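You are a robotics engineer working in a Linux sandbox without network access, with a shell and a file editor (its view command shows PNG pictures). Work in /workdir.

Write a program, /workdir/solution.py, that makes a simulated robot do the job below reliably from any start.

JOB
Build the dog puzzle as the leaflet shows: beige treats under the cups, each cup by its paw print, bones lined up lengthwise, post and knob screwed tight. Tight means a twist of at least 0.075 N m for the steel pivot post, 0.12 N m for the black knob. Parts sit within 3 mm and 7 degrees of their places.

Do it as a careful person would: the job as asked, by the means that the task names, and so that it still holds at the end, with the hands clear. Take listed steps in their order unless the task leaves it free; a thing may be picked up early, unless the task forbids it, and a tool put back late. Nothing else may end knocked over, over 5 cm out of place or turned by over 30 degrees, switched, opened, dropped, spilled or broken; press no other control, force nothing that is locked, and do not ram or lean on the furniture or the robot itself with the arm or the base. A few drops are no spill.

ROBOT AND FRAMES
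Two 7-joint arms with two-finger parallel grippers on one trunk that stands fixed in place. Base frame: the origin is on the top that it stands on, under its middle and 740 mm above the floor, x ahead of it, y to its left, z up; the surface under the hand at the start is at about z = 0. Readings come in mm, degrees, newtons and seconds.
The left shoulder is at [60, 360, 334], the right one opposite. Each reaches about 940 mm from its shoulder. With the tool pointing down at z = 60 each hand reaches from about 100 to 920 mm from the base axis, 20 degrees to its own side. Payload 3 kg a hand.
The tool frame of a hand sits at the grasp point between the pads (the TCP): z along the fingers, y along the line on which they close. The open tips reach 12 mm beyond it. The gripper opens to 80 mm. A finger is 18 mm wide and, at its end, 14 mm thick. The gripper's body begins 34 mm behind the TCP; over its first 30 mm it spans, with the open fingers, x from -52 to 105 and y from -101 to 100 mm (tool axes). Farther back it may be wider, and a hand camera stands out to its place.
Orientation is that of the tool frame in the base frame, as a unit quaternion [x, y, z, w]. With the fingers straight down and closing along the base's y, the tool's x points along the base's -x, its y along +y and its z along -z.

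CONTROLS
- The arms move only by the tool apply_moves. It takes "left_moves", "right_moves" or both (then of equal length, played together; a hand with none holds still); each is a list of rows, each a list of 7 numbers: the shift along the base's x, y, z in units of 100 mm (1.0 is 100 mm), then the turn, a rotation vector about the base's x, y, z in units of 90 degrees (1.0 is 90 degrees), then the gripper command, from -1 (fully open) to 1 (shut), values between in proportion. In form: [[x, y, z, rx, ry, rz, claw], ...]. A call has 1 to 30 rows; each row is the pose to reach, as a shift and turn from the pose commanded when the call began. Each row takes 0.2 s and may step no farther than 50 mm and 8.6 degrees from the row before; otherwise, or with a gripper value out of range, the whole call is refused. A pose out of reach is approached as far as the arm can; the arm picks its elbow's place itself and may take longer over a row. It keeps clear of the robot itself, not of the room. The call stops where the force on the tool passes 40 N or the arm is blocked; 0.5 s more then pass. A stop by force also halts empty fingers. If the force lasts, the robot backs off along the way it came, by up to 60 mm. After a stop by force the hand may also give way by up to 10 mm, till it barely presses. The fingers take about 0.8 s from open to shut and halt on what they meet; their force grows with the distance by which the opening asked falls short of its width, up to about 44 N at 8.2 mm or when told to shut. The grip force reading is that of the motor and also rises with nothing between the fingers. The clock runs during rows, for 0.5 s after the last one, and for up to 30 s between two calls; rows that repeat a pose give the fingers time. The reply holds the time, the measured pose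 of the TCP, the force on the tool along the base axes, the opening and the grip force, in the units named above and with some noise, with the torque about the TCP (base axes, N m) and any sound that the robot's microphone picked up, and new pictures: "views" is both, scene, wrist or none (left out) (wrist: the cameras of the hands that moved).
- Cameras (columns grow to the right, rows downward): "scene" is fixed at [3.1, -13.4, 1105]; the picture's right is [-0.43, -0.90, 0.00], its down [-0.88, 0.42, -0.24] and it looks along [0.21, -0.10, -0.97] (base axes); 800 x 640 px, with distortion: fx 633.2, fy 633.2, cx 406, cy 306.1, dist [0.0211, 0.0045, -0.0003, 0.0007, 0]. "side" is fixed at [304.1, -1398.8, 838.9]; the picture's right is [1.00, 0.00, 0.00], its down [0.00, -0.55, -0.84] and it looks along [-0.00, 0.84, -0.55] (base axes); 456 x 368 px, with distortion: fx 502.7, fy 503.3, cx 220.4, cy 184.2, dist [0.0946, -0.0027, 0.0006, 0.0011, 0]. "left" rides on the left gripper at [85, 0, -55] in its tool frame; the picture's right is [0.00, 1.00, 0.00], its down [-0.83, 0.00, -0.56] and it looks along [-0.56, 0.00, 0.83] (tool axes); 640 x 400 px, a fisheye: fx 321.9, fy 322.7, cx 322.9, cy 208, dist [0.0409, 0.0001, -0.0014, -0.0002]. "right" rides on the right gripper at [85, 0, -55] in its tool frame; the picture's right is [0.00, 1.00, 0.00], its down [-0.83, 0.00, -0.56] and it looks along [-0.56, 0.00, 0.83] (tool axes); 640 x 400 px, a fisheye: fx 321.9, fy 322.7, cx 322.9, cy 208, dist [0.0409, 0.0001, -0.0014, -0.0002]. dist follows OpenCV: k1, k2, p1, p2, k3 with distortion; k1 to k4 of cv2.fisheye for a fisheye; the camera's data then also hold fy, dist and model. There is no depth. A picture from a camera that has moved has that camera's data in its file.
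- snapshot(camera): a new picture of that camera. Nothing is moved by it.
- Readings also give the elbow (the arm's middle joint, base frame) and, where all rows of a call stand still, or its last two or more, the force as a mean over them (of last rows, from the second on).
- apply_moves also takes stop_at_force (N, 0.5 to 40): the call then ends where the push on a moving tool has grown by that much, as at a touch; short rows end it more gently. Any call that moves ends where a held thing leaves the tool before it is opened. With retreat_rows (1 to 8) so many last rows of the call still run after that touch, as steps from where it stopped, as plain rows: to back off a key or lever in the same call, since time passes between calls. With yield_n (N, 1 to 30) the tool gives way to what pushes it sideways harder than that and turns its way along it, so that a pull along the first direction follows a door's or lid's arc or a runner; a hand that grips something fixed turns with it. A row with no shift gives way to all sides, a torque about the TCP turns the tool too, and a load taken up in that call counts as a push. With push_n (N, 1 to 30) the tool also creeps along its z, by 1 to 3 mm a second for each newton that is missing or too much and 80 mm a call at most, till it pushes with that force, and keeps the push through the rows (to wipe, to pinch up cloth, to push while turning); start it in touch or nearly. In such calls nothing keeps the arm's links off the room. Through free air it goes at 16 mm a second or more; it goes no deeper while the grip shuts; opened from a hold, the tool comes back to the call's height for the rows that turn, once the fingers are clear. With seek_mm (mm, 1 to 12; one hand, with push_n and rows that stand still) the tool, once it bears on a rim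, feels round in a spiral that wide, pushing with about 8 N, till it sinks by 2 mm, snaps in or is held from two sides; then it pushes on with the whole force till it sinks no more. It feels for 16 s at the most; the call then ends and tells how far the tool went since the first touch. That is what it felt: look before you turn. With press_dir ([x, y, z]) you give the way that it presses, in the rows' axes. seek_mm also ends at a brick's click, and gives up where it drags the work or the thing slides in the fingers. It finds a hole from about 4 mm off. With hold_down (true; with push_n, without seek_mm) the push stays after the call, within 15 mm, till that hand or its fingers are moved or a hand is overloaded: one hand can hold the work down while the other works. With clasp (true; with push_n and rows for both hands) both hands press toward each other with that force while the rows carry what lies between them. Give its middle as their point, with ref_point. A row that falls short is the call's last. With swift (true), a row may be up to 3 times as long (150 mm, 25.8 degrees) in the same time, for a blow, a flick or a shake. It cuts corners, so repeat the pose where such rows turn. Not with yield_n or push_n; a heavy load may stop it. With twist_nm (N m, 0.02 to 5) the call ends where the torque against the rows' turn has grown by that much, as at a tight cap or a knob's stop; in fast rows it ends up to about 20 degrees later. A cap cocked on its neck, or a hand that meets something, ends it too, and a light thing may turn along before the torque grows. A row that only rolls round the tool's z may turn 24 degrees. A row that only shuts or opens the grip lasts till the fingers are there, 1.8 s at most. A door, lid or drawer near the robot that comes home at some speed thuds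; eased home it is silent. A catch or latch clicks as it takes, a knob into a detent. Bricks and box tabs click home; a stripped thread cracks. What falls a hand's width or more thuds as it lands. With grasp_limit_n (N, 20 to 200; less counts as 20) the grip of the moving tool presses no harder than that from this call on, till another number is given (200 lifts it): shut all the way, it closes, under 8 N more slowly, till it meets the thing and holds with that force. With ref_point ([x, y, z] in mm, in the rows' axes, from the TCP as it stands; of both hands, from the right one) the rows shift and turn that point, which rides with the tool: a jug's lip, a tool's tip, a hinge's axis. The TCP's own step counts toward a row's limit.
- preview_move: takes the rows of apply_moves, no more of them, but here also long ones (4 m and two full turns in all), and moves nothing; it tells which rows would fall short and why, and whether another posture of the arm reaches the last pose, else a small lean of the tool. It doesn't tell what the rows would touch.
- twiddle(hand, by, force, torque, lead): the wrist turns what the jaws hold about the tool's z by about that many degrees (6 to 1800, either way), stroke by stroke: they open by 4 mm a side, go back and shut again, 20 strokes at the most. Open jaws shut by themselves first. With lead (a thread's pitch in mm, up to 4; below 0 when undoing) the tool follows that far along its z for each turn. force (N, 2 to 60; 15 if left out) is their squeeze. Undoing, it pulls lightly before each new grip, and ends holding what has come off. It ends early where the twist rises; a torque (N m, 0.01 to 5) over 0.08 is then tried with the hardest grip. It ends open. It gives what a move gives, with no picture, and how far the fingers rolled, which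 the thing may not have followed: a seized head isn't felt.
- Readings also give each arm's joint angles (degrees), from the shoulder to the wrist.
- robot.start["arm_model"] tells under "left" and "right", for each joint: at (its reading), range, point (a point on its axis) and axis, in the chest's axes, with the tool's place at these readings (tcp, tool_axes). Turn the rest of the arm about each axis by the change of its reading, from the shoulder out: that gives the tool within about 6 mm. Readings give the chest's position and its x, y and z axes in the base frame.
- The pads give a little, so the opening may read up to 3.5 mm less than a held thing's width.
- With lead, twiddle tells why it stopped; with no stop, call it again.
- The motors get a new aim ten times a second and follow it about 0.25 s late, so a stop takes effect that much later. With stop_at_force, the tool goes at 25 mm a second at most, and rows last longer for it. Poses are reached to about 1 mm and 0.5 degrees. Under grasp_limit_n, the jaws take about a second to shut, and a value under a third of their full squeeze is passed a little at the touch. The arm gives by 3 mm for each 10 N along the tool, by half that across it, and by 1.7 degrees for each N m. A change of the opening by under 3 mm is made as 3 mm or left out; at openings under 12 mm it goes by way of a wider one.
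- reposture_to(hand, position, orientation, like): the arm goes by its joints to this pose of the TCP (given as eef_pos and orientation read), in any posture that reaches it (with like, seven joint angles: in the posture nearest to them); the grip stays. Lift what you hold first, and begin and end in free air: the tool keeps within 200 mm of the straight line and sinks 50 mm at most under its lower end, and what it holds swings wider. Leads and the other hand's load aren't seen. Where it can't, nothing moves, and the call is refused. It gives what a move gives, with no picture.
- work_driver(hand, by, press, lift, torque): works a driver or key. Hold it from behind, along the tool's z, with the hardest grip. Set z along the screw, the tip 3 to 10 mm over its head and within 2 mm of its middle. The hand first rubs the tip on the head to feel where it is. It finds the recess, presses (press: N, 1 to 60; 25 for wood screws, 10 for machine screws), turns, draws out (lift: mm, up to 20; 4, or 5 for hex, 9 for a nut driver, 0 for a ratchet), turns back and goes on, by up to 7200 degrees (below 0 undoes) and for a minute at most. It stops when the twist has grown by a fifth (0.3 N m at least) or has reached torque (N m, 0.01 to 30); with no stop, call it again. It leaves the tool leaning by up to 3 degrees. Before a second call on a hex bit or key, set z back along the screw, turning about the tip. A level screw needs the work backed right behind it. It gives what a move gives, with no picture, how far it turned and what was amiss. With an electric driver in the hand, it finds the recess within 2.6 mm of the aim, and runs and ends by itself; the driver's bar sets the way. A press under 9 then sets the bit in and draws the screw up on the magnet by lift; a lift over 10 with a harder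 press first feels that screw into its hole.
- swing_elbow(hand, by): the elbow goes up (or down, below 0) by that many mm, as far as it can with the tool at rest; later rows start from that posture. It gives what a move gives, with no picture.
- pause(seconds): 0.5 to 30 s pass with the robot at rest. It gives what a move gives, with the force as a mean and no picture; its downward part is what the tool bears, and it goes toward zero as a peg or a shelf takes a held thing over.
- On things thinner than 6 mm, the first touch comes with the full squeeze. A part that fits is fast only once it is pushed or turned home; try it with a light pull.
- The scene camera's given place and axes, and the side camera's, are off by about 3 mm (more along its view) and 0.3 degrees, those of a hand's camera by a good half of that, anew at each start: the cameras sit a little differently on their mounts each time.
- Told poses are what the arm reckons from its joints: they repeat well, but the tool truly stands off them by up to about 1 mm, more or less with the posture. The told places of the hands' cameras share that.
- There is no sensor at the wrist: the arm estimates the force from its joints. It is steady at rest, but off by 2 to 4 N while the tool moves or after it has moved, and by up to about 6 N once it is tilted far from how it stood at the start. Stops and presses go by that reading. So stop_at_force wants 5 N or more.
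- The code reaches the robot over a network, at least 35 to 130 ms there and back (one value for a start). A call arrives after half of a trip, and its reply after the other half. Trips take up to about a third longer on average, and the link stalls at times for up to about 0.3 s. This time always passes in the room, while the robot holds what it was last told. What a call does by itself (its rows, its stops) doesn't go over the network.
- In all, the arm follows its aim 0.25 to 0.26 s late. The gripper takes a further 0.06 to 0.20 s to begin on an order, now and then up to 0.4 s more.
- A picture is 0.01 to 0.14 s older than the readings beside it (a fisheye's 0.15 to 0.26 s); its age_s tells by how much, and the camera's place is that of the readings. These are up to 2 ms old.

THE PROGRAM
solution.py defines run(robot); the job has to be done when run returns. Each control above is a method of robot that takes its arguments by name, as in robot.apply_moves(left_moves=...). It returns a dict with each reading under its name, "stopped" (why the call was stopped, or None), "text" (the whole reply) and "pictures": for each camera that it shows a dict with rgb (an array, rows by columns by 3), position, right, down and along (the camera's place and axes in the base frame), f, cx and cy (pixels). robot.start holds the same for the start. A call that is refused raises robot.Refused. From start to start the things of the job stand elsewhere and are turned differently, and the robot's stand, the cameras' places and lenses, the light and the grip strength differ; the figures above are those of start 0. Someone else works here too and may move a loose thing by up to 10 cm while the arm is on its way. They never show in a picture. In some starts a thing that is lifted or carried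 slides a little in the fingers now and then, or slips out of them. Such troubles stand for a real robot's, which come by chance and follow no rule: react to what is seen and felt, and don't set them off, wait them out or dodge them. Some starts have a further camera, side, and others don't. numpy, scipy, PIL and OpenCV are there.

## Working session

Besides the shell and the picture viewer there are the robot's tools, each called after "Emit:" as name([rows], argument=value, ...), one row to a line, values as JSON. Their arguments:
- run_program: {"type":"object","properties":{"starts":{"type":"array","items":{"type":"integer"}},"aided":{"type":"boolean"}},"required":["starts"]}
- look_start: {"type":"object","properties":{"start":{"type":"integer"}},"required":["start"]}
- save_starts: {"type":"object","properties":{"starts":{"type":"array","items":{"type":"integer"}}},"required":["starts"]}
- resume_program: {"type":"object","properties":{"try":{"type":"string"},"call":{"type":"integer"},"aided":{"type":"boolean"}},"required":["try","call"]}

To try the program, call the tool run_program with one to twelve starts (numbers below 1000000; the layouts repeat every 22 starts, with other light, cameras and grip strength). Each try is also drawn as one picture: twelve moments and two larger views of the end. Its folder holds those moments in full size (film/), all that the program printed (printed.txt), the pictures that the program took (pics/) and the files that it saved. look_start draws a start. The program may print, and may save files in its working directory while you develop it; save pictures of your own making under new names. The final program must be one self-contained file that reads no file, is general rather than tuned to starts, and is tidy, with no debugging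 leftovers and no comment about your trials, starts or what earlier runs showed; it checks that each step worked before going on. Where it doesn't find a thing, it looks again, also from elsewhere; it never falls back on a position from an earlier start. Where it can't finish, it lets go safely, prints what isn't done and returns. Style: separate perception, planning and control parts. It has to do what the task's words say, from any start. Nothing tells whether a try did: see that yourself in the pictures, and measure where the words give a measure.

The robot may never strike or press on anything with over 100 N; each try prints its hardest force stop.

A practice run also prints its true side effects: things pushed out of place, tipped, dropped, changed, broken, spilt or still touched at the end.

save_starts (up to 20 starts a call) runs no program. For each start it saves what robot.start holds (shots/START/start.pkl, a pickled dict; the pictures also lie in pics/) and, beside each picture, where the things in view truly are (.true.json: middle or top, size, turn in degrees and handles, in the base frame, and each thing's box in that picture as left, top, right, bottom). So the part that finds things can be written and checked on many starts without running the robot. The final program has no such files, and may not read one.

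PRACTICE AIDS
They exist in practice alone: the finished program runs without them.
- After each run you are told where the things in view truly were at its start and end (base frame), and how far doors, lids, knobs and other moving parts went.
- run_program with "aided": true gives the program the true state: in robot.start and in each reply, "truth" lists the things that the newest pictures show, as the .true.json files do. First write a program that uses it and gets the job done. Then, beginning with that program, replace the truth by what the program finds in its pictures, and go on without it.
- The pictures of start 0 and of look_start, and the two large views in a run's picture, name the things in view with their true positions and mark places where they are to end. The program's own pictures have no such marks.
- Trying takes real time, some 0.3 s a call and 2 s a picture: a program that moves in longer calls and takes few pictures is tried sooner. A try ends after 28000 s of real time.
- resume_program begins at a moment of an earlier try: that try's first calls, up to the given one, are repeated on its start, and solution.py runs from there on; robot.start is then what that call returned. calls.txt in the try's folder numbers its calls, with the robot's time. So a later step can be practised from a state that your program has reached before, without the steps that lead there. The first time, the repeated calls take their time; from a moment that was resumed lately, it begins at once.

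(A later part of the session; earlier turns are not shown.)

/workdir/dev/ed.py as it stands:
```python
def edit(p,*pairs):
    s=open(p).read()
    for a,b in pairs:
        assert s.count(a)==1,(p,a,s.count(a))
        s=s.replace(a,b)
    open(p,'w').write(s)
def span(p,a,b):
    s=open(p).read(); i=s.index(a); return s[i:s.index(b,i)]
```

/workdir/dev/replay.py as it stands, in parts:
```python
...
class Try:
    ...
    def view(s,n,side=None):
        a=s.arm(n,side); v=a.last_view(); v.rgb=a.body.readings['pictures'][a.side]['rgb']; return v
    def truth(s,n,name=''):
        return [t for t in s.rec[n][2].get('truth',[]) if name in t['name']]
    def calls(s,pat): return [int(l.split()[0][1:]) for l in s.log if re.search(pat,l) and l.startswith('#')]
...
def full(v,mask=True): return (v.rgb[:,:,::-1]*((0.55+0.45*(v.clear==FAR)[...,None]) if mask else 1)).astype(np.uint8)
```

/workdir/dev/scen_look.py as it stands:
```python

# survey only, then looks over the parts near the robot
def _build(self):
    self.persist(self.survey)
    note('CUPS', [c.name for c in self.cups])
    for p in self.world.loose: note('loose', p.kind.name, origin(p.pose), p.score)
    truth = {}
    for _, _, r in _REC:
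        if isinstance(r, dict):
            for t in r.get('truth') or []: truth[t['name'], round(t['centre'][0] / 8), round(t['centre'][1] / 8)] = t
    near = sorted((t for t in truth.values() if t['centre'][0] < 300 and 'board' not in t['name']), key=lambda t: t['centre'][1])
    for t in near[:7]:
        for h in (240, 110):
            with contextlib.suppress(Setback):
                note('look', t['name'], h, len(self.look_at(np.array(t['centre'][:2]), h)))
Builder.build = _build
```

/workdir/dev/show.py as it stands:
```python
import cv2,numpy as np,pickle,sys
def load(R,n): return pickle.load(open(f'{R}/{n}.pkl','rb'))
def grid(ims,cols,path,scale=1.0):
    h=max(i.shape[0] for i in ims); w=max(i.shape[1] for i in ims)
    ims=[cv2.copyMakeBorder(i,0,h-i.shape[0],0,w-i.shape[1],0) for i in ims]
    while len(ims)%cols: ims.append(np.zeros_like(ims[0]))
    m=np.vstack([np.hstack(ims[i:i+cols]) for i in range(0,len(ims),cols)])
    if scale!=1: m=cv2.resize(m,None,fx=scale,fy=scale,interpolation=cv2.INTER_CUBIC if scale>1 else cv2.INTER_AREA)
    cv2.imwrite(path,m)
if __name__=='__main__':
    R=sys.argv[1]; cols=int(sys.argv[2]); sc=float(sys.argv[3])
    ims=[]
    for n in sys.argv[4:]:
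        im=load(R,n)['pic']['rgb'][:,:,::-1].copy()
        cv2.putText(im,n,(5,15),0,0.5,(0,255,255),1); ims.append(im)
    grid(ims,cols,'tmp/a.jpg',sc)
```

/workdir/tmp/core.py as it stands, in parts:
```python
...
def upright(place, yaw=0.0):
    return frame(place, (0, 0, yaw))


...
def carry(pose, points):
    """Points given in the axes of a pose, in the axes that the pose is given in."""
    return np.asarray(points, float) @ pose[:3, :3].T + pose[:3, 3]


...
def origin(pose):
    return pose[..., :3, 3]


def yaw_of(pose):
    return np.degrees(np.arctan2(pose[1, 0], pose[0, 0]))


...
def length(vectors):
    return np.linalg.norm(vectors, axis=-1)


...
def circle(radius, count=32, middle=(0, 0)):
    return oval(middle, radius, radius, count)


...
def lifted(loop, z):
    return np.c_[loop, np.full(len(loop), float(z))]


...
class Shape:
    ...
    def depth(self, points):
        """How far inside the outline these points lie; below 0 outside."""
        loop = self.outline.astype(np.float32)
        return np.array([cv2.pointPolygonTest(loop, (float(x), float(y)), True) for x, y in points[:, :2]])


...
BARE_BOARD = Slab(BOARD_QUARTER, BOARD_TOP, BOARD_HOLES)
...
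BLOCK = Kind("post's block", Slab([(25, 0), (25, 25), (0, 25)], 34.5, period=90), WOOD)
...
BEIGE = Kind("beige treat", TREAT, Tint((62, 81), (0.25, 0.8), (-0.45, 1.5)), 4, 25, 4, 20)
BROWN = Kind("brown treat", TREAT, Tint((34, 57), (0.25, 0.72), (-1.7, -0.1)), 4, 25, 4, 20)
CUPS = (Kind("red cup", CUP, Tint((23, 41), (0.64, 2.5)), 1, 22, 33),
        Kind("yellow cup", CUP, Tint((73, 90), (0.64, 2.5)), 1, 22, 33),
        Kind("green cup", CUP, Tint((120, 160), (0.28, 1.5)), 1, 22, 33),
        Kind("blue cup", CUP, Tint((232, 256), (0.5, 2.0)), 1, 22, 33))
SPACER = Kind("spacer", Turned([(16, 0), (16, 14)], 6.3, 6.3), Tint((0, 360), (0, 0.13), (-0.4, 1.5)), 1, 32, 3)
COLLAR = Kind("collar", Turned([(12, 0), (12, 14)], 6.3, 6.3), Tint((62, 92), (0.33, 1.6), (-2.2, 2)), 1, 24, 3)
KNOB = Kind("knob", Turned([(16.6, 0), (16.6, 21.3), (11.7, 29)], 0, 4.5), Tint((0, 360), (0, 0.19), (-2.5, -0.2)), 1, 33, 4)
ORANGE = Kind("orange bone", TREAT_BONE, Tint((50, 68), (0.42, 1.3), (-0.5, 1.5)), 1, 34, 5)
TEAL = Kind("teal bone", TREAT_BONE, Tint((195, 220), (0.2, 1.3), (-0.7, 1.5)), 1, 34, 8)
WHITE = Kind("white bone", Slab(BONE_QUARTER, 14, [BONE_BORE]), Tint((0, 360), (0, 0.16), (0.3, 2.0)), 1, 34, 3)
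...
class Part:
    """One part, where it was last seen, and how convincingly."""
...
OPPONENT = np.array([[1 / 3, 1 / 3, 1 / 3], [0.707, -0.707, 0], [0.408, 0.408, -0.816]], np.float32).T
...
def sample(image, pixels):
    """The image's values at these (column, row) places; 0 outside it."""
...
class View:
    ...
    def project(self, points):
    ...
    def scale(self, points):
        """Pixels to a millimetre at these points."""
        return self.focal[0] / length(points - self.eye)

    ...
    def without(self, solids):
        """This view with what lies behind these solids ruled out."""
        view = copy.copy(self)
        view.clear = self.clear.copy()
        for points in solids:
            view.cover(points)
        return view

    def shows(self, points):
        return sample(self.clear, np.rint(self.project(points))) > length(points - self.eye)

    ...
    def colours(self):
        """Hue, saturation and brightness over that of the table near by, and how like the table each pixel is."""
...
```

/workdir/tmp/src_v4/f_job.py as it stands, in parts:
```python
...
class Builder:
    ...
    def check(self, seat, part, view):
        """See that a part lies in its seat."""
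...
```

```bash
cd /workdir
for d in runs/042*; do echo "$d $(grep -c ' loose' $d/log.txt) $(grep CUPS $d/log.txt | cut -d' ' -f4-) $(grep calib $d/log.txt | awk '{print $11}' | tr '\n' ' ') | $(grep ' loose' $d/log.txt | awk '{print $4}' | sort | uniq -c | awk '{printf "%s%s ",$2,($1>1?$1:"")}') $(grep PRINT $d/log.txt)"; done
python3 - <<'E'
import sys; sys.path.insert(0,'dev')
from replay import *
ims=[]
for R in ('202','203','205','206','213','214','220','236','239','250'):
    T=Try('042_start'+R)
    for c in ('left','right'):
        ims.append(cv2.imread(T.files[2,c])[:230,:])
cv2.imwrite('tmp/a.png',np.vstack([np.hstack((ims+[ims[0]*0])[i:i+3]) for i in range(0,len(ims),3)]))
E
```

```text
runs/042_start202 19 ['red cup', 'blue cup', 'yellow cup', 'green cup'] 0.96 0.97  | beige4 blue brown4 collar green knob orange post's red spacer teal white yellow  
runs/042_start203 19 ['red cup', 'blue cup', 'yellow cup', 'green cup'] 0.98 0.96  | beige4 blue brown4 collar green knob orange post's red spacer teal white yellow  
runs/042_start205 18 ['red cup', 'blue cup', 'yellow cup', 'green cup'] 0.99 0.87  | beige4 blue brown4 collar green knob post's red spacer teal white yellow  
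runs/042_start206 19 ['red cup', 'blue cup', 'yellow cup', 'green cup'] 0.98 0.97  | beige4 blue brown4 collar green knob orange post's red spacer teal white yellow  
runs/042_start213 19 ['red cup', 'blue cup', 'yellow cup', 'green cup'] 0.93 0.97  | beige4 blue brown4 collar green knob orange post's red spacer teal white yellow  
runs/042_start214 18 ['red cup', 'blue cup', 'yellow cup', 'green cup'] 0.97 0.94  | beige2 blue brown4 collar green knob2 orange post's red spacer teal white yellow  
runs/042_start220 15 ['red cup', 'blue cup', 'yellow cup', 'green cup'] 0.98 0.97  | beige3 blue brown3 green knob post's red spacer teal white yellow  
runs/042_start236 19 ['red cup', 'blue cup', 'yellow cup', 'green cup'] 0.98 0.87  | beige4 blue brown4 collar green knob orange post's red spacer teal white yellow  
runs/042_start239 20 ['red cup', 'blue cup', 'yellow cup', 'green cup'] 0.97 0.92  | beige4 blue brown4 collar green knob2 orange post's red spacer teal white yellow  
runs/042_start250 19 ['red cup', 'blue cup', 'yellow cup', 'green cup'] 0.90 0.96  | beige4 blue brown4 collar green knob orange post's red spacer teal white yellow  
```

View /workdir/tmp/a.png

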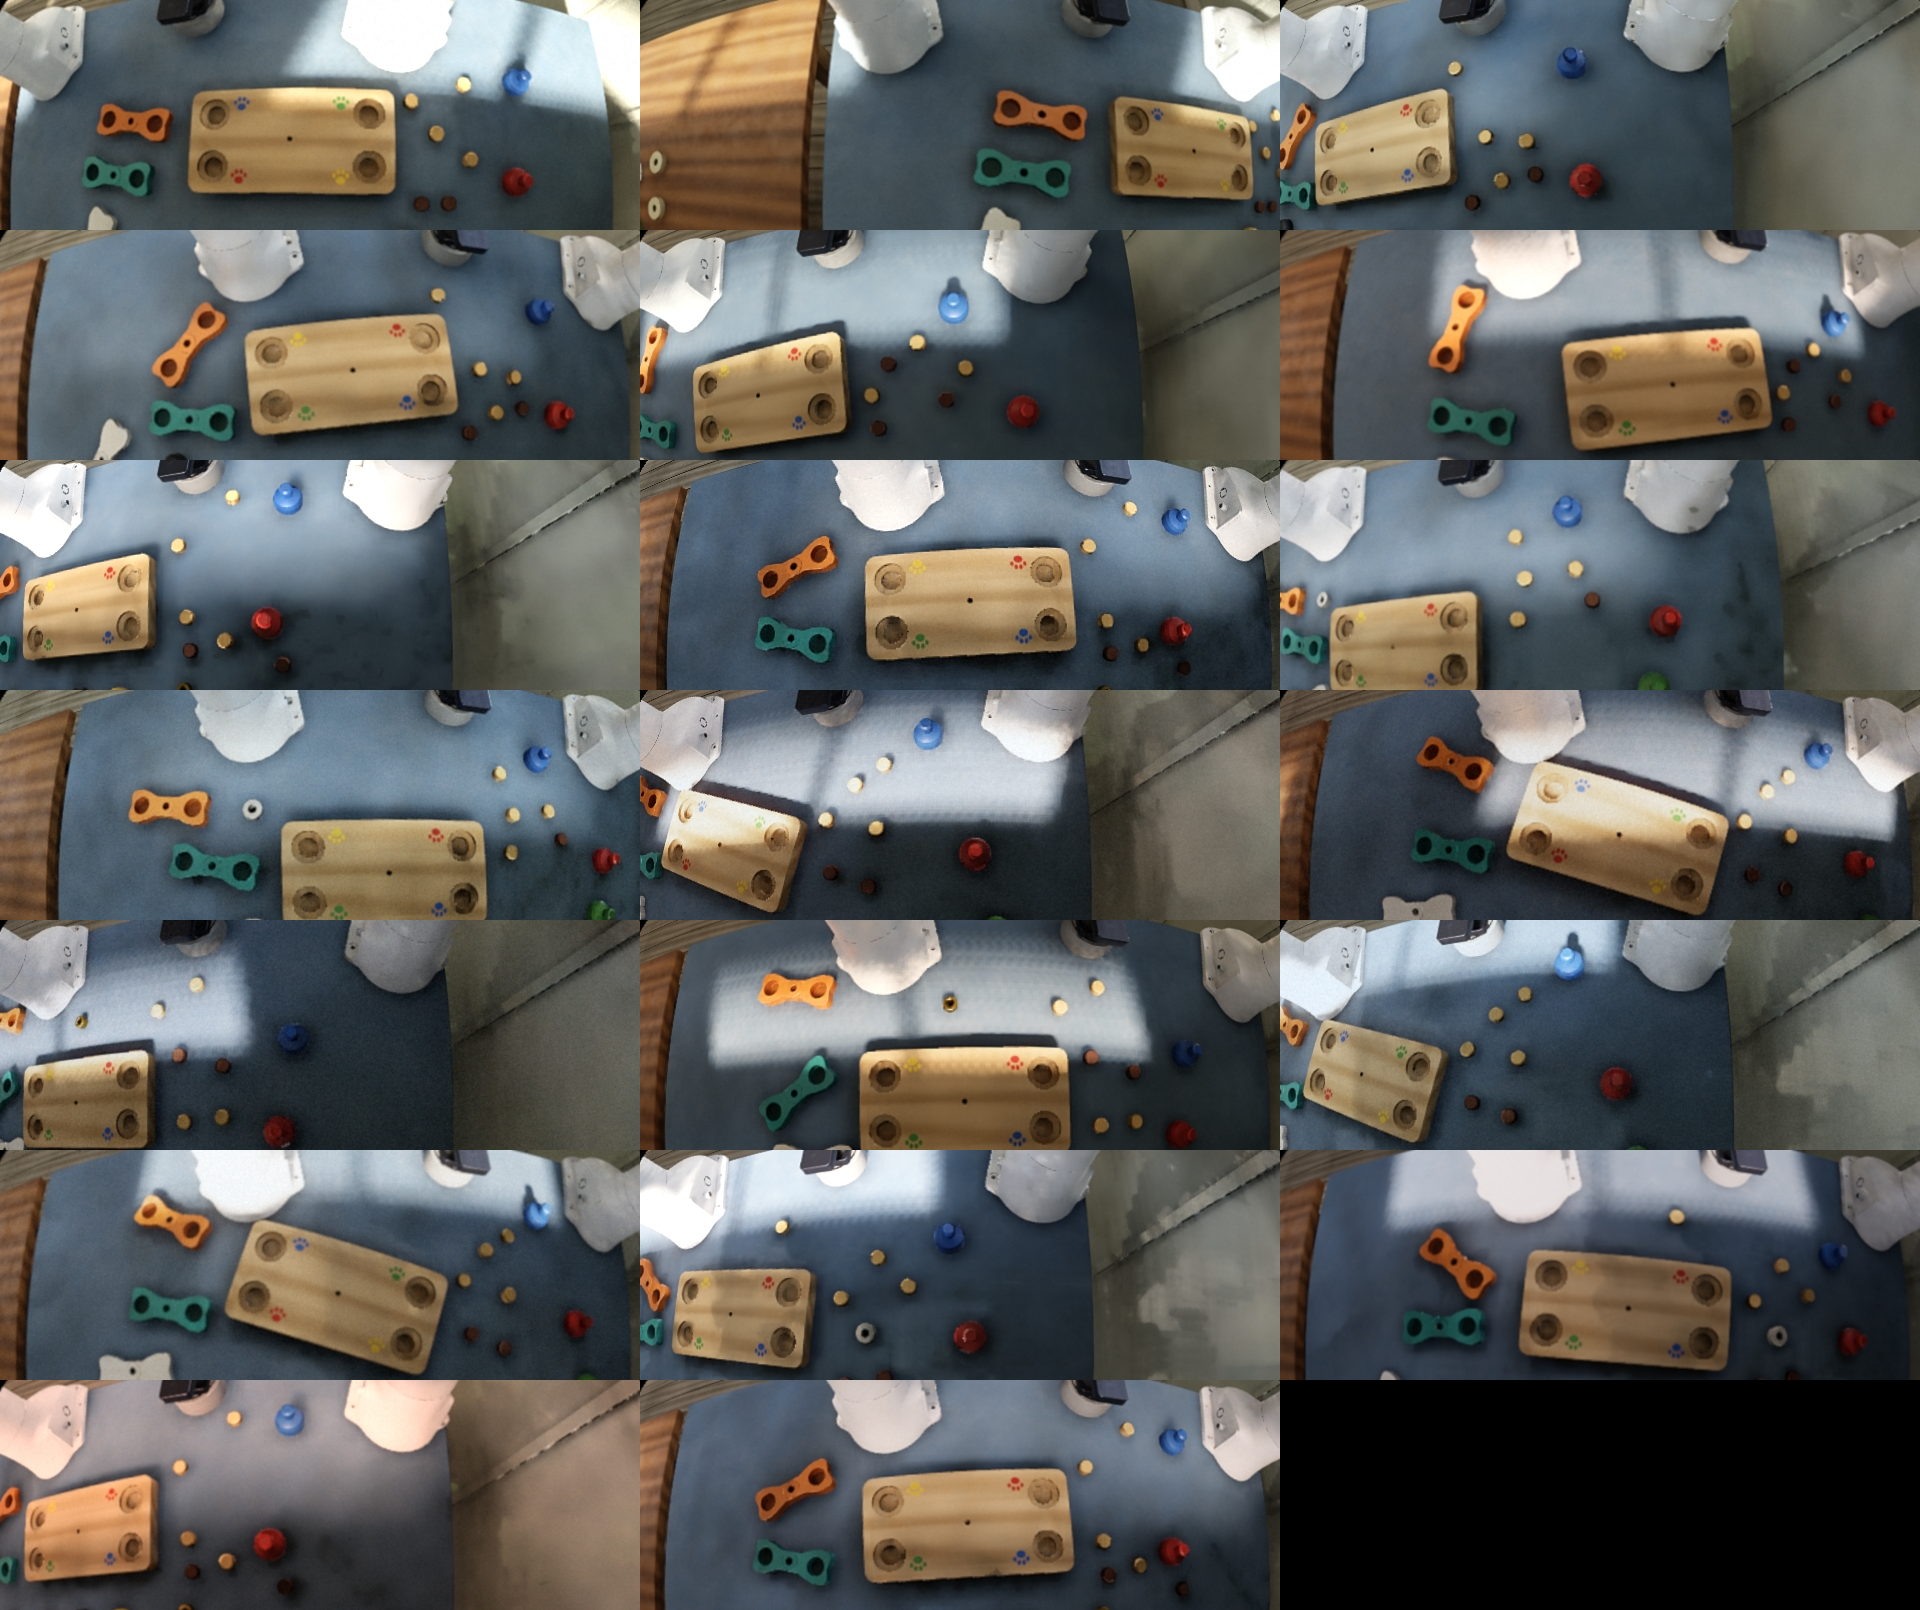

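```bash
cd /workdir && cat > dev/colours.py <<'E'
"""Collect face and ring colours of loose parts -> tmp/colours.pkl"""
import sys; sys.path.insert(0,'dev')
from replay import *
NAMES={'beige':BEIGE,'brown':BROWN,'red':CUPS[0],'yellow':CUPS[1],'green':CUPS[2],'blue':CUPS[3],'orange':ORANGE,'teal':TEAL,'white':WHITE}
OTHER={'collar':COLLAR,'spacer':SPACER,'knob':KNOB,"post's":BLOCK}
def things(T,n):
    """true loose parts at picture n (those without truth: where the program found them before it took them)"""
    out=[]
    for t in T.truth(n):
        k=NAMES.get(t['name'].split()[0])
        if k and t['foot_top_z'][0]<1.5 and t.get('tilt',0)<3: out.append(Part(k,upright((*t['centre'][:2],0),t['yaw'])))
    return out+[p for last,p in T.extra if n<=last]
def extras(T):
    lay=int(T.R.split('start')[1])%22
    T.extra=[(T.calls('STEP 8 ')[0] if T.calls('STEP 8 ') else 999,Part(OTHER[k],upright((*xy,0),yaw))) for k,(xy,yaw) in PLACES.get(lay,{}).items()]
PLACES=pickle.load(open('tmp/places.pkl','rb')) if os.path.exists('tmp/places.pkl') else {}
if __name__=='__main__':
    rows=[]
    for d in sorted(glob.glob('runs/038*')+glob.glob('runs/042*')+glob.glob('runs/033*')+glob.glob('runs/032*')):
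        T=Try(os.path.basename(d)); extras(T)
        for (n,c) in T.files:
            if c not in('left','right') or n==0 or n>130: continue
            v=T.view(n,c); allp=things(T,n)
            v=v.without([carry(upright((*t['centre'][:2],0),t['yaw']),BARE_BOARD.skin) for t in T.truth(n,'board')])
            for p in allp:
                s=p.kind.shape; f=s.face[s.depth(s.face)>3]
                if s.period==0 and s.bore: f=circle((s.bore+s.radius)/2,12)
                if p.kind in CUPS: f=circle(17,16)
                face=carry(p.pose,lifted(f,27 if p.kind in CUPS else s.height)); ring=carry(p.pose,lifted(s.outline*(1+16/s.radius),0))
                if v.shows(face).mean()<.9 or v.shows(ring).mean()<.5: continue
                rgb=v.rgb.astype(np.float32)
                rows.append(dict(run=os.path.basename(d),n=n,cam=c,kind=p.kind.name,face=np.median(sample(rgb,v.project(face)),0),ring=np.median(sample(rgb,v.project(ring[v.shows(ring)])),0),
                    cast=v.cast,dist=length(origin(p.pose)-v.eye),light=np.median(sample(v.colours[2].astype(np.float32),v.project(face))),xy=origin(p.pose)[:2]))
    pickle.dump(rows,open('tmp/colours.pkl','wb')); print(len(rows))
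E
python3 - <<'E'
# places of the parts that the truth doesn't list, per layout, from the first checkpoints of the runs
import sys; sys.path.insert(0,'dev')
from replay import *
import collections
P=collections.defaultdict(lambda: collections.defaultdict(list))
for d in sorted(glob.glob('runs/0[23]*')):
    try: c=pickle.load(open(d+'/check.pkl','rb'))[0]
    except Exception: continue
    if c['step']: continue
    for _,p in c['world']['loose']:
        nm=p['kind'][1]
        if isinstance(nm,str) and nm.split()[0] in('collar','spacer','knob',"post's") and p['score']>.35: P[int(d.split('start')[1])%22][nm.split()[0]].append((*p['pose'][:2,3],yaw_of(p['pose'])%90))
out={l:{k:(np.median(v,0)[:2],v[0][2]) for k,v in d.items()} for l,d in P.items()}
print({l:len(d) for l,d in sorted(out.items())}); print({l:max(np.ptp(np.array(v)[:,:2],axis=0).max() for v in d.values()).round() for l,d in sorted(P.items())})
pickle.dump(out,open('tmp/places.pkl','wb'))
E
time python3 dev/colours.py; python3 -c "import matplotlib; print(matplotlib.__version__)"
```

```text
{1: 4, 2: 4, 3: 4, 4: 4, 5: 4, 6: 4, 7: 4, 9: 4, 11: 4, 12: 4, 13: 4, 14: 4, 15: 4, 16: 4, 17: 3, 18: 4, 19: 4, 20: 4, 21: 4}
{1: np.float64(2.0), 2: np.float64(0.0), 3: np.float64(0.0), 4: np.float64(24.0), 5: np.float64(0.0), 6: np.float64(3.0), 7: np.float64(3.0), 9: np.float64(5.0), 11: np.float64(3.0), 12: np.float64(3.0), 13: np.float64(0.0), 14: np.float64(3.0), 15: np.float64(0.0), 16: np.float64(1.0), 17: np.float64(0.0), 18: np.float64(6.0), 19: np.float64(0.0), 20: np.float64(2.0), 21: np.float64(3.0)}
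4830
real	0m49.693s
user	0m48.923s
sys	0m0.857s
Traceback (most recent call last):
  File "<string>", line 1, in <module>
    import matplotlib; print(matplotlib.__version__)
    ^^^^^^^^^^^^^^^^^
ModuleNotFoundError: No module named 'matplotlib'
```

```bash
cd /workdir && cat > dev/plot.py <<'E'
import numpy as np, cv2
def scatter(series,xl,yl,title='',W=620,H=460):
    im=np.full((H,W,3),255,np.uint8); f=lambda x,y:(int(40+(x-xl[0])/(xl[1]-xl[0])*(W-50)),int(H-25-(y-yl[0])/(yl[1]-yl[0])*(H-45)))
    for x in np.linspace(*xl,7): cv2.line(im,f(x,yl[0]),f(x,yl[1]),(225,)*3); cv2.putText(im,f'{x:.3g}',(f(x,0)[0]-12,H-8),0,.4,(0,0,0))
    for y in np.linspace(*yl,9): cv2.line(im,f(xl[0],y),f(xl[1],y),(225,)*3); cv2.putText(im,f'{y:.3g}',(2,f(0,y)[1]+4),0,.4,(0,0,0))
    for xs,ys,col in series:
        for x,y in zip(xs,ys): cv2.circle(im,f(x,y),2,col,-1,cv2.LINE_AA)
    cv2.putText(im,title,(60,14),0,.5,(0,0,0)); return im
COL={'beige treat':(120,190,220),'brown treat':(20,50,100),'red cup':(0,0,255),'yellow cup':(0,230,230),'green cup':(0,170,0),'blue cup':(255,60,0),'orange bone':(0,120,255),'teal bone':(160,160,0),'white bone':(200,200,200),'collar':(0,110,110),'spacer':(255,0,255),'knob':(0,0,0),"post's block":(180,105,255)}
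E
python3 - <<'E'
import sys; sys.path.insert(0,'dev')
from replay import *; from plot import *
R=pickle.load(open('tmp/colours.pkl','rb'))
F=np.log(np.array([r['face'] for r in R])+6)@OPPONENT; G=np.log(np.array([r['ring'] for r in R])+6)@OPPONENT; C=np.array([r['cast'] for r in R]); K=np.array([r['kind'] for r in R])
f=F[:,1:]-C; g=G[:,1:]-C; hue=lambda c:np.degrees(np.arctan2(c[:,1],c[:,0]))%360
gb=np.exp(G[:,0]); fb=np.exp(F[:,0])
S=lambda x,y,ks=COL:[(x[K==k],y[K==k],COL[k]) for k in ks]
ims=[scatter([(gb,length(g),(150,80,0))],(0,270),(0,.5),'table sat vs brightness'),scatter([(gb,hue(g),(150,80,0))],(0,270),(0,360),'table hue'),
 scatter(S(gb,F[:,0]-G[:,0]),(0,270),(-2,2),'light vs table brightness'),
 scatter(S(fb,length(f)),(0,270),(0,2),'sat vs own brightness'),scatter(S(fb,hue(f)),(0,270),(20,100),'hue vs own brightness'),scatter(S(fb,hue(f)),(0,270),(100,300),'hue vs own brightness')]
cv2.imwrite('tmp/a.png',np.vstack([np.hstack(ims[:3]),np.hstack(ims[3:])]))
E
```

```text
(no output)
```

View /workdir/tmp/a.png

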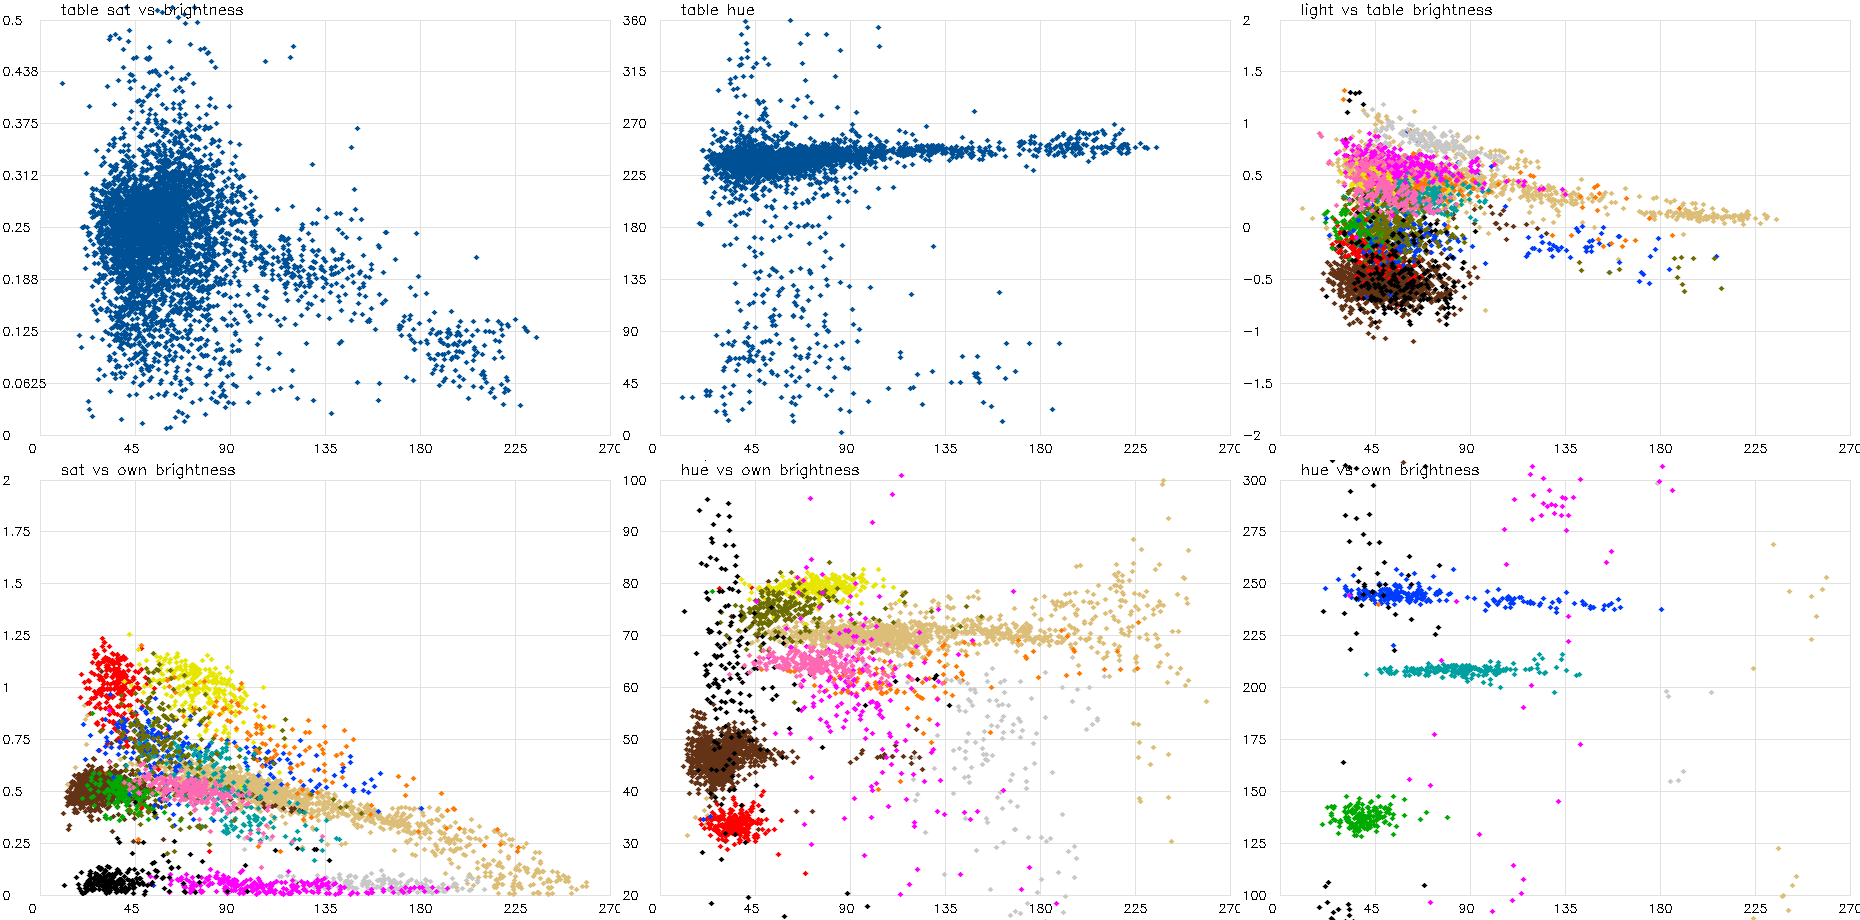

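```bash
cd /workdir && python3 - <<'E'
import sys; sys.path.insert(0,'dev')
from replay import *; from plot import *
R=pickle.load(open('tmp/colours.pkl','rb'))
C=np.array([r['cast'] for r in R]); K=np.array([r['kind'] for r in R]); INV=np.linalg.inv(OPPONENT)
def lin(rgb,V=270,floor=.1):
    l=np.log(rgb+6)-np.c_[np.zeros(len(C)),C]@INV
    return (l-0.5*np.log(np.maximum(1-(np.exp(l)/V)**2,floor)))@OPPONENT
face=np.array([r['face'] for r in R]); ring=np.array([r['ring'] for r in R])
gb=np.exp(np.log(ring+6).mean(1)); fb=np.exp(np.log(face+6).mean(1)); hue=lambda c:np.degrees(np.arctan2(c[:,1],c[:,0]))%360
F=lin(face); G=lin(ring); f=F[:,1:]; g=G[:,1:]
S=lambda x,y,ks=COL:[(x[K==k],y[K==k],COL[k]) for k in ks]
ims=[scatter([(gb,length(g),(150,80,0))],(0,270),(0,.5),'table sat vs brightness'),scatter([(gb,hue(g),(150,80,0))],(0,270),(180,340),'table hue'),
 scatter(S(gb,F[:,0]-G[:,0]),(0,270),(-2,2),'light vs table brightness'),
 scatter(S(fb,length(f)),(0,270),(0,1.6),'sat vs own brightness'),scatter(S(fb,hue(f)),(0,270),(20,100),'hue vs own brightness'),scatter(S(hue(f),length(f)),(0,120),(0,1.6),'sat vs hue')]
cv2.imwrite('tmp/a.png',np.vstack([np.hstack(ims[:3]),np.hstack(ims[3:])]))
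import collections
print(collections.Counter((r['run'][-3:],r['cam']) for r,b,s in zip(R,fb,length(f)) if r['kind']=='beige treat' and s<.22))
E
```

```text
Counter({('214', 'right'): 22, ('182', 'left'): 11, ('220', 'left'): 9, ('214', 'left'): 6, ('196', 'left'): 1})
```

View /workdir/tmp/a.png

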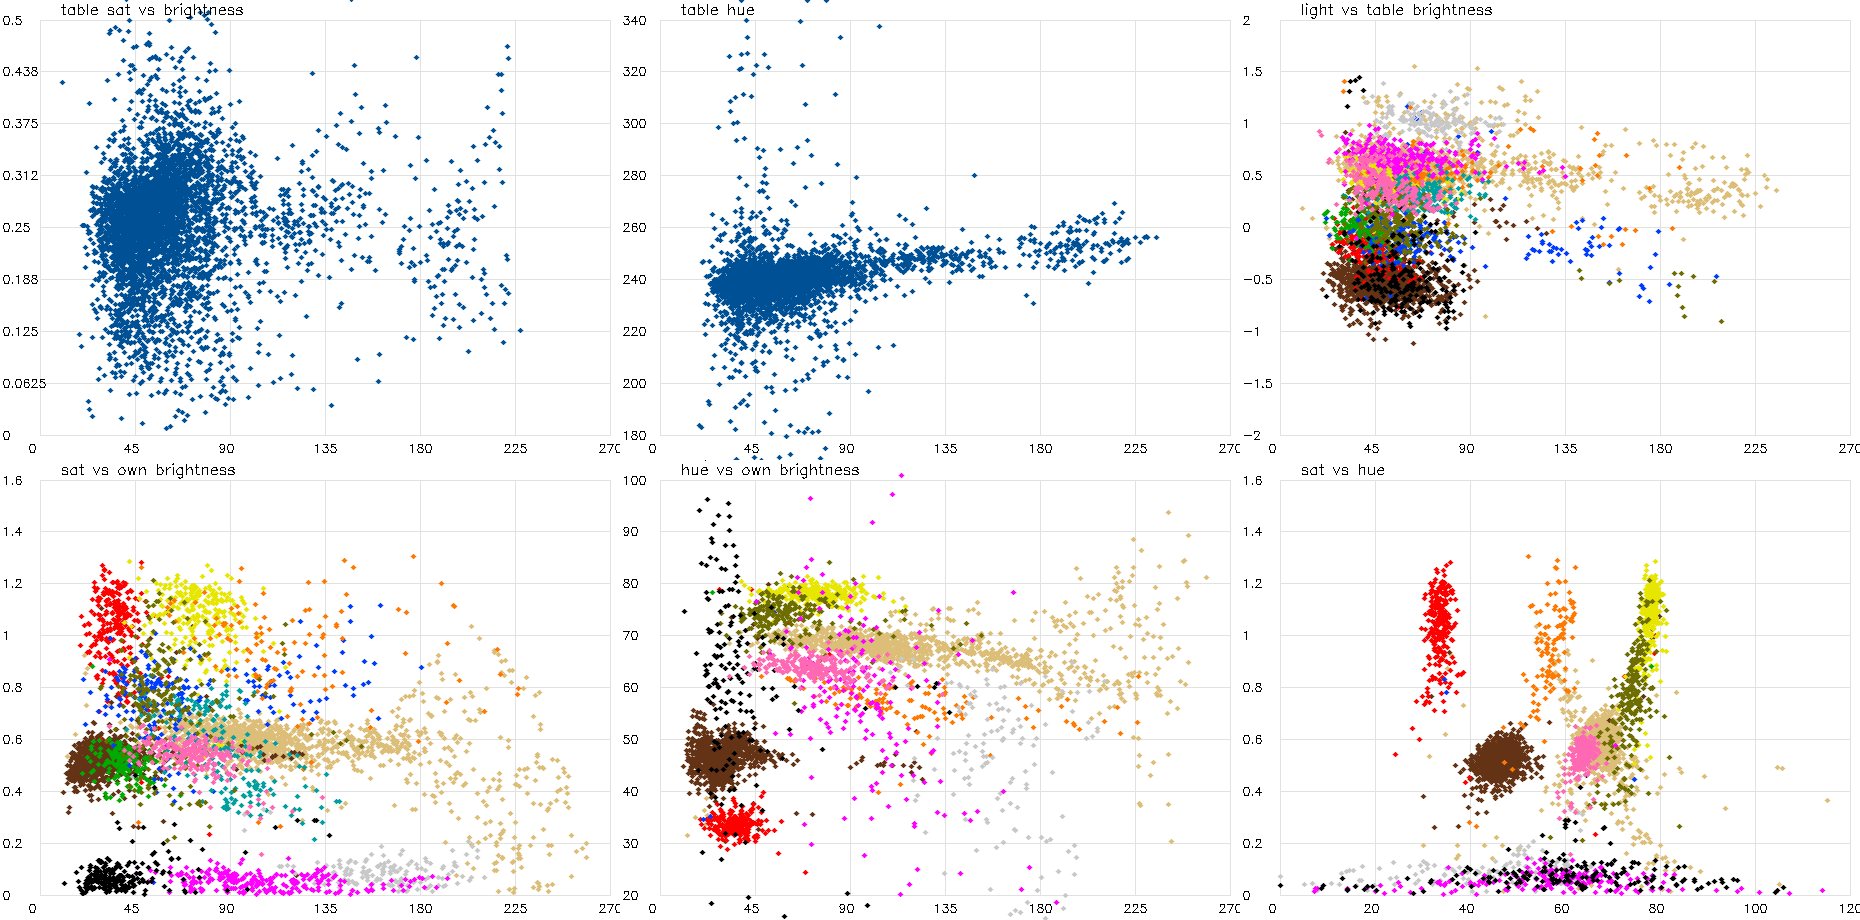

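```bash
cd /workdir && python3 - <<'E'
import sys; sys.path.insert(0,'dev')
from replay import *
R=pickle.load(open('tmp/colours.pkl','rb'))
C=np.array([r['cast'] for r in R]); face=np.array([r['face'] for r in R]); F=np.log(face+6)@OPPONENT
sat=length(F[:,1:]-C); fb=np.exp(F[:,0])
idx=[i for i,r in enumerate(R) if r['kind']=='beige treat' and sat[i]<.1 and fb[i]>190]
idx=idx[::max(1,len(idx)//24)][:24]; ims=[]; TT={}
for i in idx:
    r=R[i]; T=TT.setdefault(r['run'],None) or Try(r['run']); TT[r['run']]=T; v=T.view(r['n'],r['cam'])
    uv=v.project(np.array([[*r['xy'],10.]]))[0].astype(int); s=int(30*v.scale(np.array([*r['xy'],10.])))
    im=cv2.getRectSubPix(v.rgb[:,:,::-1].copy(),(2*s,2*s),(float(uv[0]),float(uv[1]))); im=cv2.resize(im,(190,190),interpolation=cv2.INTER_CUBIC)
    cv2.putText(im,f"{r['run'][-3:]}{r['cam'][0]} {r['n']} d{r['dist']:.0f}",(2,12),0,.42,(0,0,255)); cv2.putText(im,str(r['face'].astype(int)),(2,170),0,.4,(0,0,0)); cv2.putText(im,str(r['ring'].astype(int)),(2,185),0,.4,(0,0,0)); ims.append(im)
ims+=[ims[0]*0]*(-len(ims)%8)
cv2.imwrite('tmp/a.png',np.vstack([np.hstack(ims[k:k+8]) for k in range(0,len(ims),8)]))
E
```

```text
(no output)
```

View /workdir/tmp/a.png

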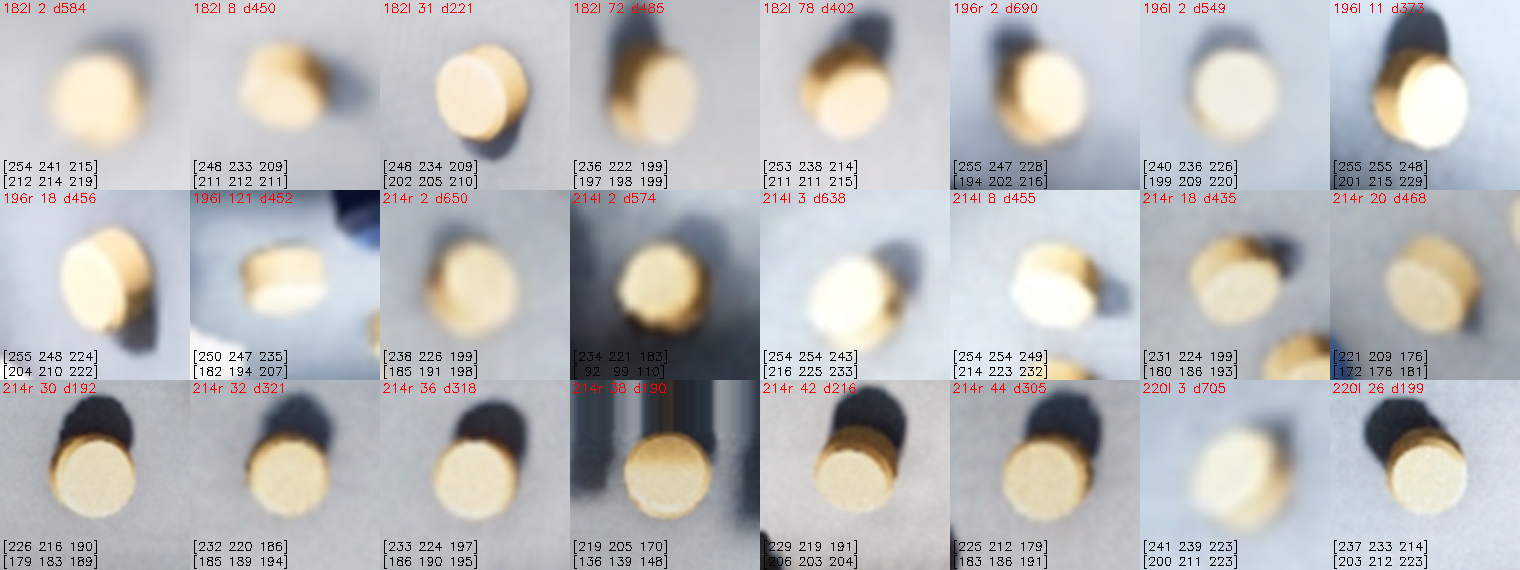

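```bash
cd /workdir && sed -i "s/if t\['foot_top_z'\]\[0\]>5\]/if t['foot_top_z'][0]>5 and t['name'].split()[0] in NAMES]/" dev/t_see.py && time python3 dev/t_see.py old
```

```text
== old
beige treat   far 202/211 0.49 near 251/256 0.59 sunfar  18/ 58 0.41 sunnear  13/ 50 0.50 FP 14 0.34
blue cup      far  44/ 45 0.64 near  46/ 46 0.62 sunfar  13/ 13 0.59 sunnear  10/ 10 0.56 FP 0 0.00
brown treat   far 311/318 0.48 near 256/264 0.58                                          FP 0 0.00
collar        far  46/ 59 0.53 near  26/ 27 0.66 sunfar   4/  4 0.39 sunnear   5/  5 0.58 FP 12 0.68
green cup     far  66/ 66 0.60 near  15/ 15 0.70                                          FP 0 0.00
knob          far  43/ 55 0.62 near  26/ 27 0.63                                          FP 14 0.83
orange bone   far  23/ 24 0.74 near  10/ 13 0.78 sunfar   2/  7 0.39                      FP 0 0.00
post's block  far  51/ 58 0.67 near  28/ 30 0.75                                          FP 9 0.88
red cup       far  72/ 73 0.54 near  54/ 55 0.64                                          FP 0 0.00
spacer        far  54/ 56 0.72 near  27/ 29 0.74 sunfar   1/  2 0.87                      FP 14 0.87
teal bone     far  43/ 43 0.82 near  12/ 12 0.79                                          FP 0 0.00
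white bone    far  42/ 42 0.68 near  15/ 15 0.76                                          FP 1 0.25
yellow cup    far  72/ 72 0.52 near  25/ 25 0.63                                          FP 0 0.00
real	3m0.053s
user	5m23.589s
sys	0m10.364s
```

```bash
cd /workdir && python3 - <<'E'
import sys; sys.path.insert(0,'dev')
from ed import edit, span
import pickle,re,numpy as np
P=pickle.load(open('tmp/places.pkl','rb'))
for R,l in (('042_start206',8),('042_start220',0)):
    P[l]={}
    for line in open(f'runs/{R}/log.txt'):
        m=re.search(r"loose (collar|spacer|knob|post's)[^\[]*\[(\S+) (\S+)",line)
        if m: P[l][m[1]]=(np.array([float(m[2]),float(m[3])]),0.)
R=pickle.load(open('tmp/see_old.pkl','rb'))
print(P[0]); import collections
print(collections.Counter((r[0][-3:],r[3],r[4][0]//10*10,r[4][1]//10*10) for r in R if r[3][:2]=='FP').most_common(40))
print(collections.Counter((r[0][-3:],r[3],r[4]) for r in R if r[5]==0 and r[8]<120).most_common(22))
pickle.dump(P,open('tmp/places.pkl','wb'))
E

```

```text
{'spacer': (array([ 535.8, -271.1]), 0.0), "post's": (array([ 451.5, -325.7]), 0.0), 'knob': (array([ 486. , -463.7]), 0.0)}
[(('206', 'FP collar', np.float64(400.0), np.float64(0.0)), 6), (('206', 'FP spacer', np.float64(560.0), np.float64(-130.0)), 5), (('250', 'FP knob', np.float64(420.0), np.float64(-230.0)), 5), (('250', 'FP spacer', np.float64(560.0), np.float64(-130.0)), 5), (('250', 'FP collar', np.float64(400.0), np.float64(0.0)), 5), (('206', 'FP knob', np.float64(420.0), np.float64(-230.0)), 4), (('220', 'FP spacer', np.float64(530.0), np.float64(-280.0)), 4), (('220', 'FP knob', np.float64(480.0), np.float64(-470.0)), 3), (('206', "FP post's block", np.float64(450.0), np.float64(-330.0)), 2), (('220', "FP post's block", np.float64(450.0), np.float64(-330.0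)), 2), (('250', "FP post's block", np.float64(450.0), np.float64(-330.0)), 2), (('202', 'FP beige treat', np.float64(460.0), np.float64(100.0)), 1), (('202', 'FP beige treat', np.float64(440.0), np.float64(80.0)), 1), (('206', "FP post's block", np.float64(440.0), np.float64(-330.0)), 1), (('206', "FP post's block", np.float64(450.0), np.float64(-300.0)), 1), (('220', 'FP beige treat', np.float64(140.0), np.float64(-480.0)), 1), (('220', "FP post's block", np.float64(440.0), np.float64(-330.0)), 1), (('220', 'FP beige treat', np.float64(500.0), np.float64(-150.0)), 1), (('220', 'FP collar', np.float64(150.0), np.float64(-250.0)), 1), (('239', 'FP knob', np.float64(770.0), np.float64(-420.0)), 1), (('182', 'FP beige treat', np.float64(130.0), np.float64(-460.0)), 1), (('182', 'FP beige treat', np.float64(160.0), np.float64(-470.0)), 1), (('182', 'FP beige treat', np.float64(410.0), np.float64(-220.0)), 1), (('195', 'FP knob', np.float64(760.0), np.float64(-410.0)), 1), (('195', 'FP beige treat', np.float64(220.0), np.float64(-440.0)), 1), (('196', 'FP beige treat', np.float64(100.0), np.float64(-260.0)), 1), (('196', 'FP beige treat', np.float64(100.0), np.float64(-270.0)), 1), (('183', 'FP beige treat', np.float64(720.0), np.float64(-730.0)), 1), (('187', 'FP beige treat', np.float64(530.0), np.float64(-140.0)), 1), (('187', 'FP white bone', np.float64(680.0), np.float64(-330.0)), 1), (('190', 'FP beige treat', np.float64(490.0), np.float64(-210.0)), 1), (('197', 'FP beige treat', np.float64(570.0), np.float64(-690.0)), 1)]
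[(('220', 'brown treat', (np.float64(240.0), np.float64(-15.0))), 12), (('214', 'beige treat', (np.float64(231.0), np.float64(4.0))), 6), (('239', 'collar', (np.float64(504.0), np.float64(-79.0))), 4), (('195', 'orange bone', (np.float64(200.0), np.float64(-478.0))), 4), (('205', 'collar', (np.float64(532.0), np.float64(-63.0))), 3), (('196', 'knob', (np.float64(452.0), np.float64(-190.0))), 3), (('197', 'spacer', (np.float64(454.0), np.float64(-108.0))), 3), (('205', 'knob', (np.float64(438.0), np.float64(-314.0))), 2), (('182', 'beige treat', (np.float64(256.0), np.float64(15.0))), 2), (('195', 'beige treat', (np.float64(266.0), np.float64(26.0))), 2), (('196', "post's block", (np.float64(449.0), np.float64(-125.0))), 2), (('183', 'knob', (np.float64(438.0), np.float64(-314.0))), 2), (('197', 'collar', (np.float64(514.0), np.float64(-234.0))), 2), (('213', "post's block", (np.float64(449.0), np.float64(-227.0))), 2), (('202', 'brown treat', (np.float64(356.0), np.float64(439.0))), 1), (('202', 'collar', (np.float64(494.0), np.float64(210.0))), 1), (('214', 'knob', (np.float64(454.0), np.float64(-416.0))), 1), (('214', "post's block", (np.float64(450.0), np.float64(-326.0))), 1), (('214', 'beige treat', (np.float64(140.0), np.float64(101.0))), 1), (('220', 'beige treat', (np.float64(112.0), np.float64(7.0))), 1), (('236', 'blue cup', (np.float64(87.0), np.float64(175.0))), 1), (('236', 'knob', (np.float64(454.0), np.float64(-416.0))), 1)]
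```

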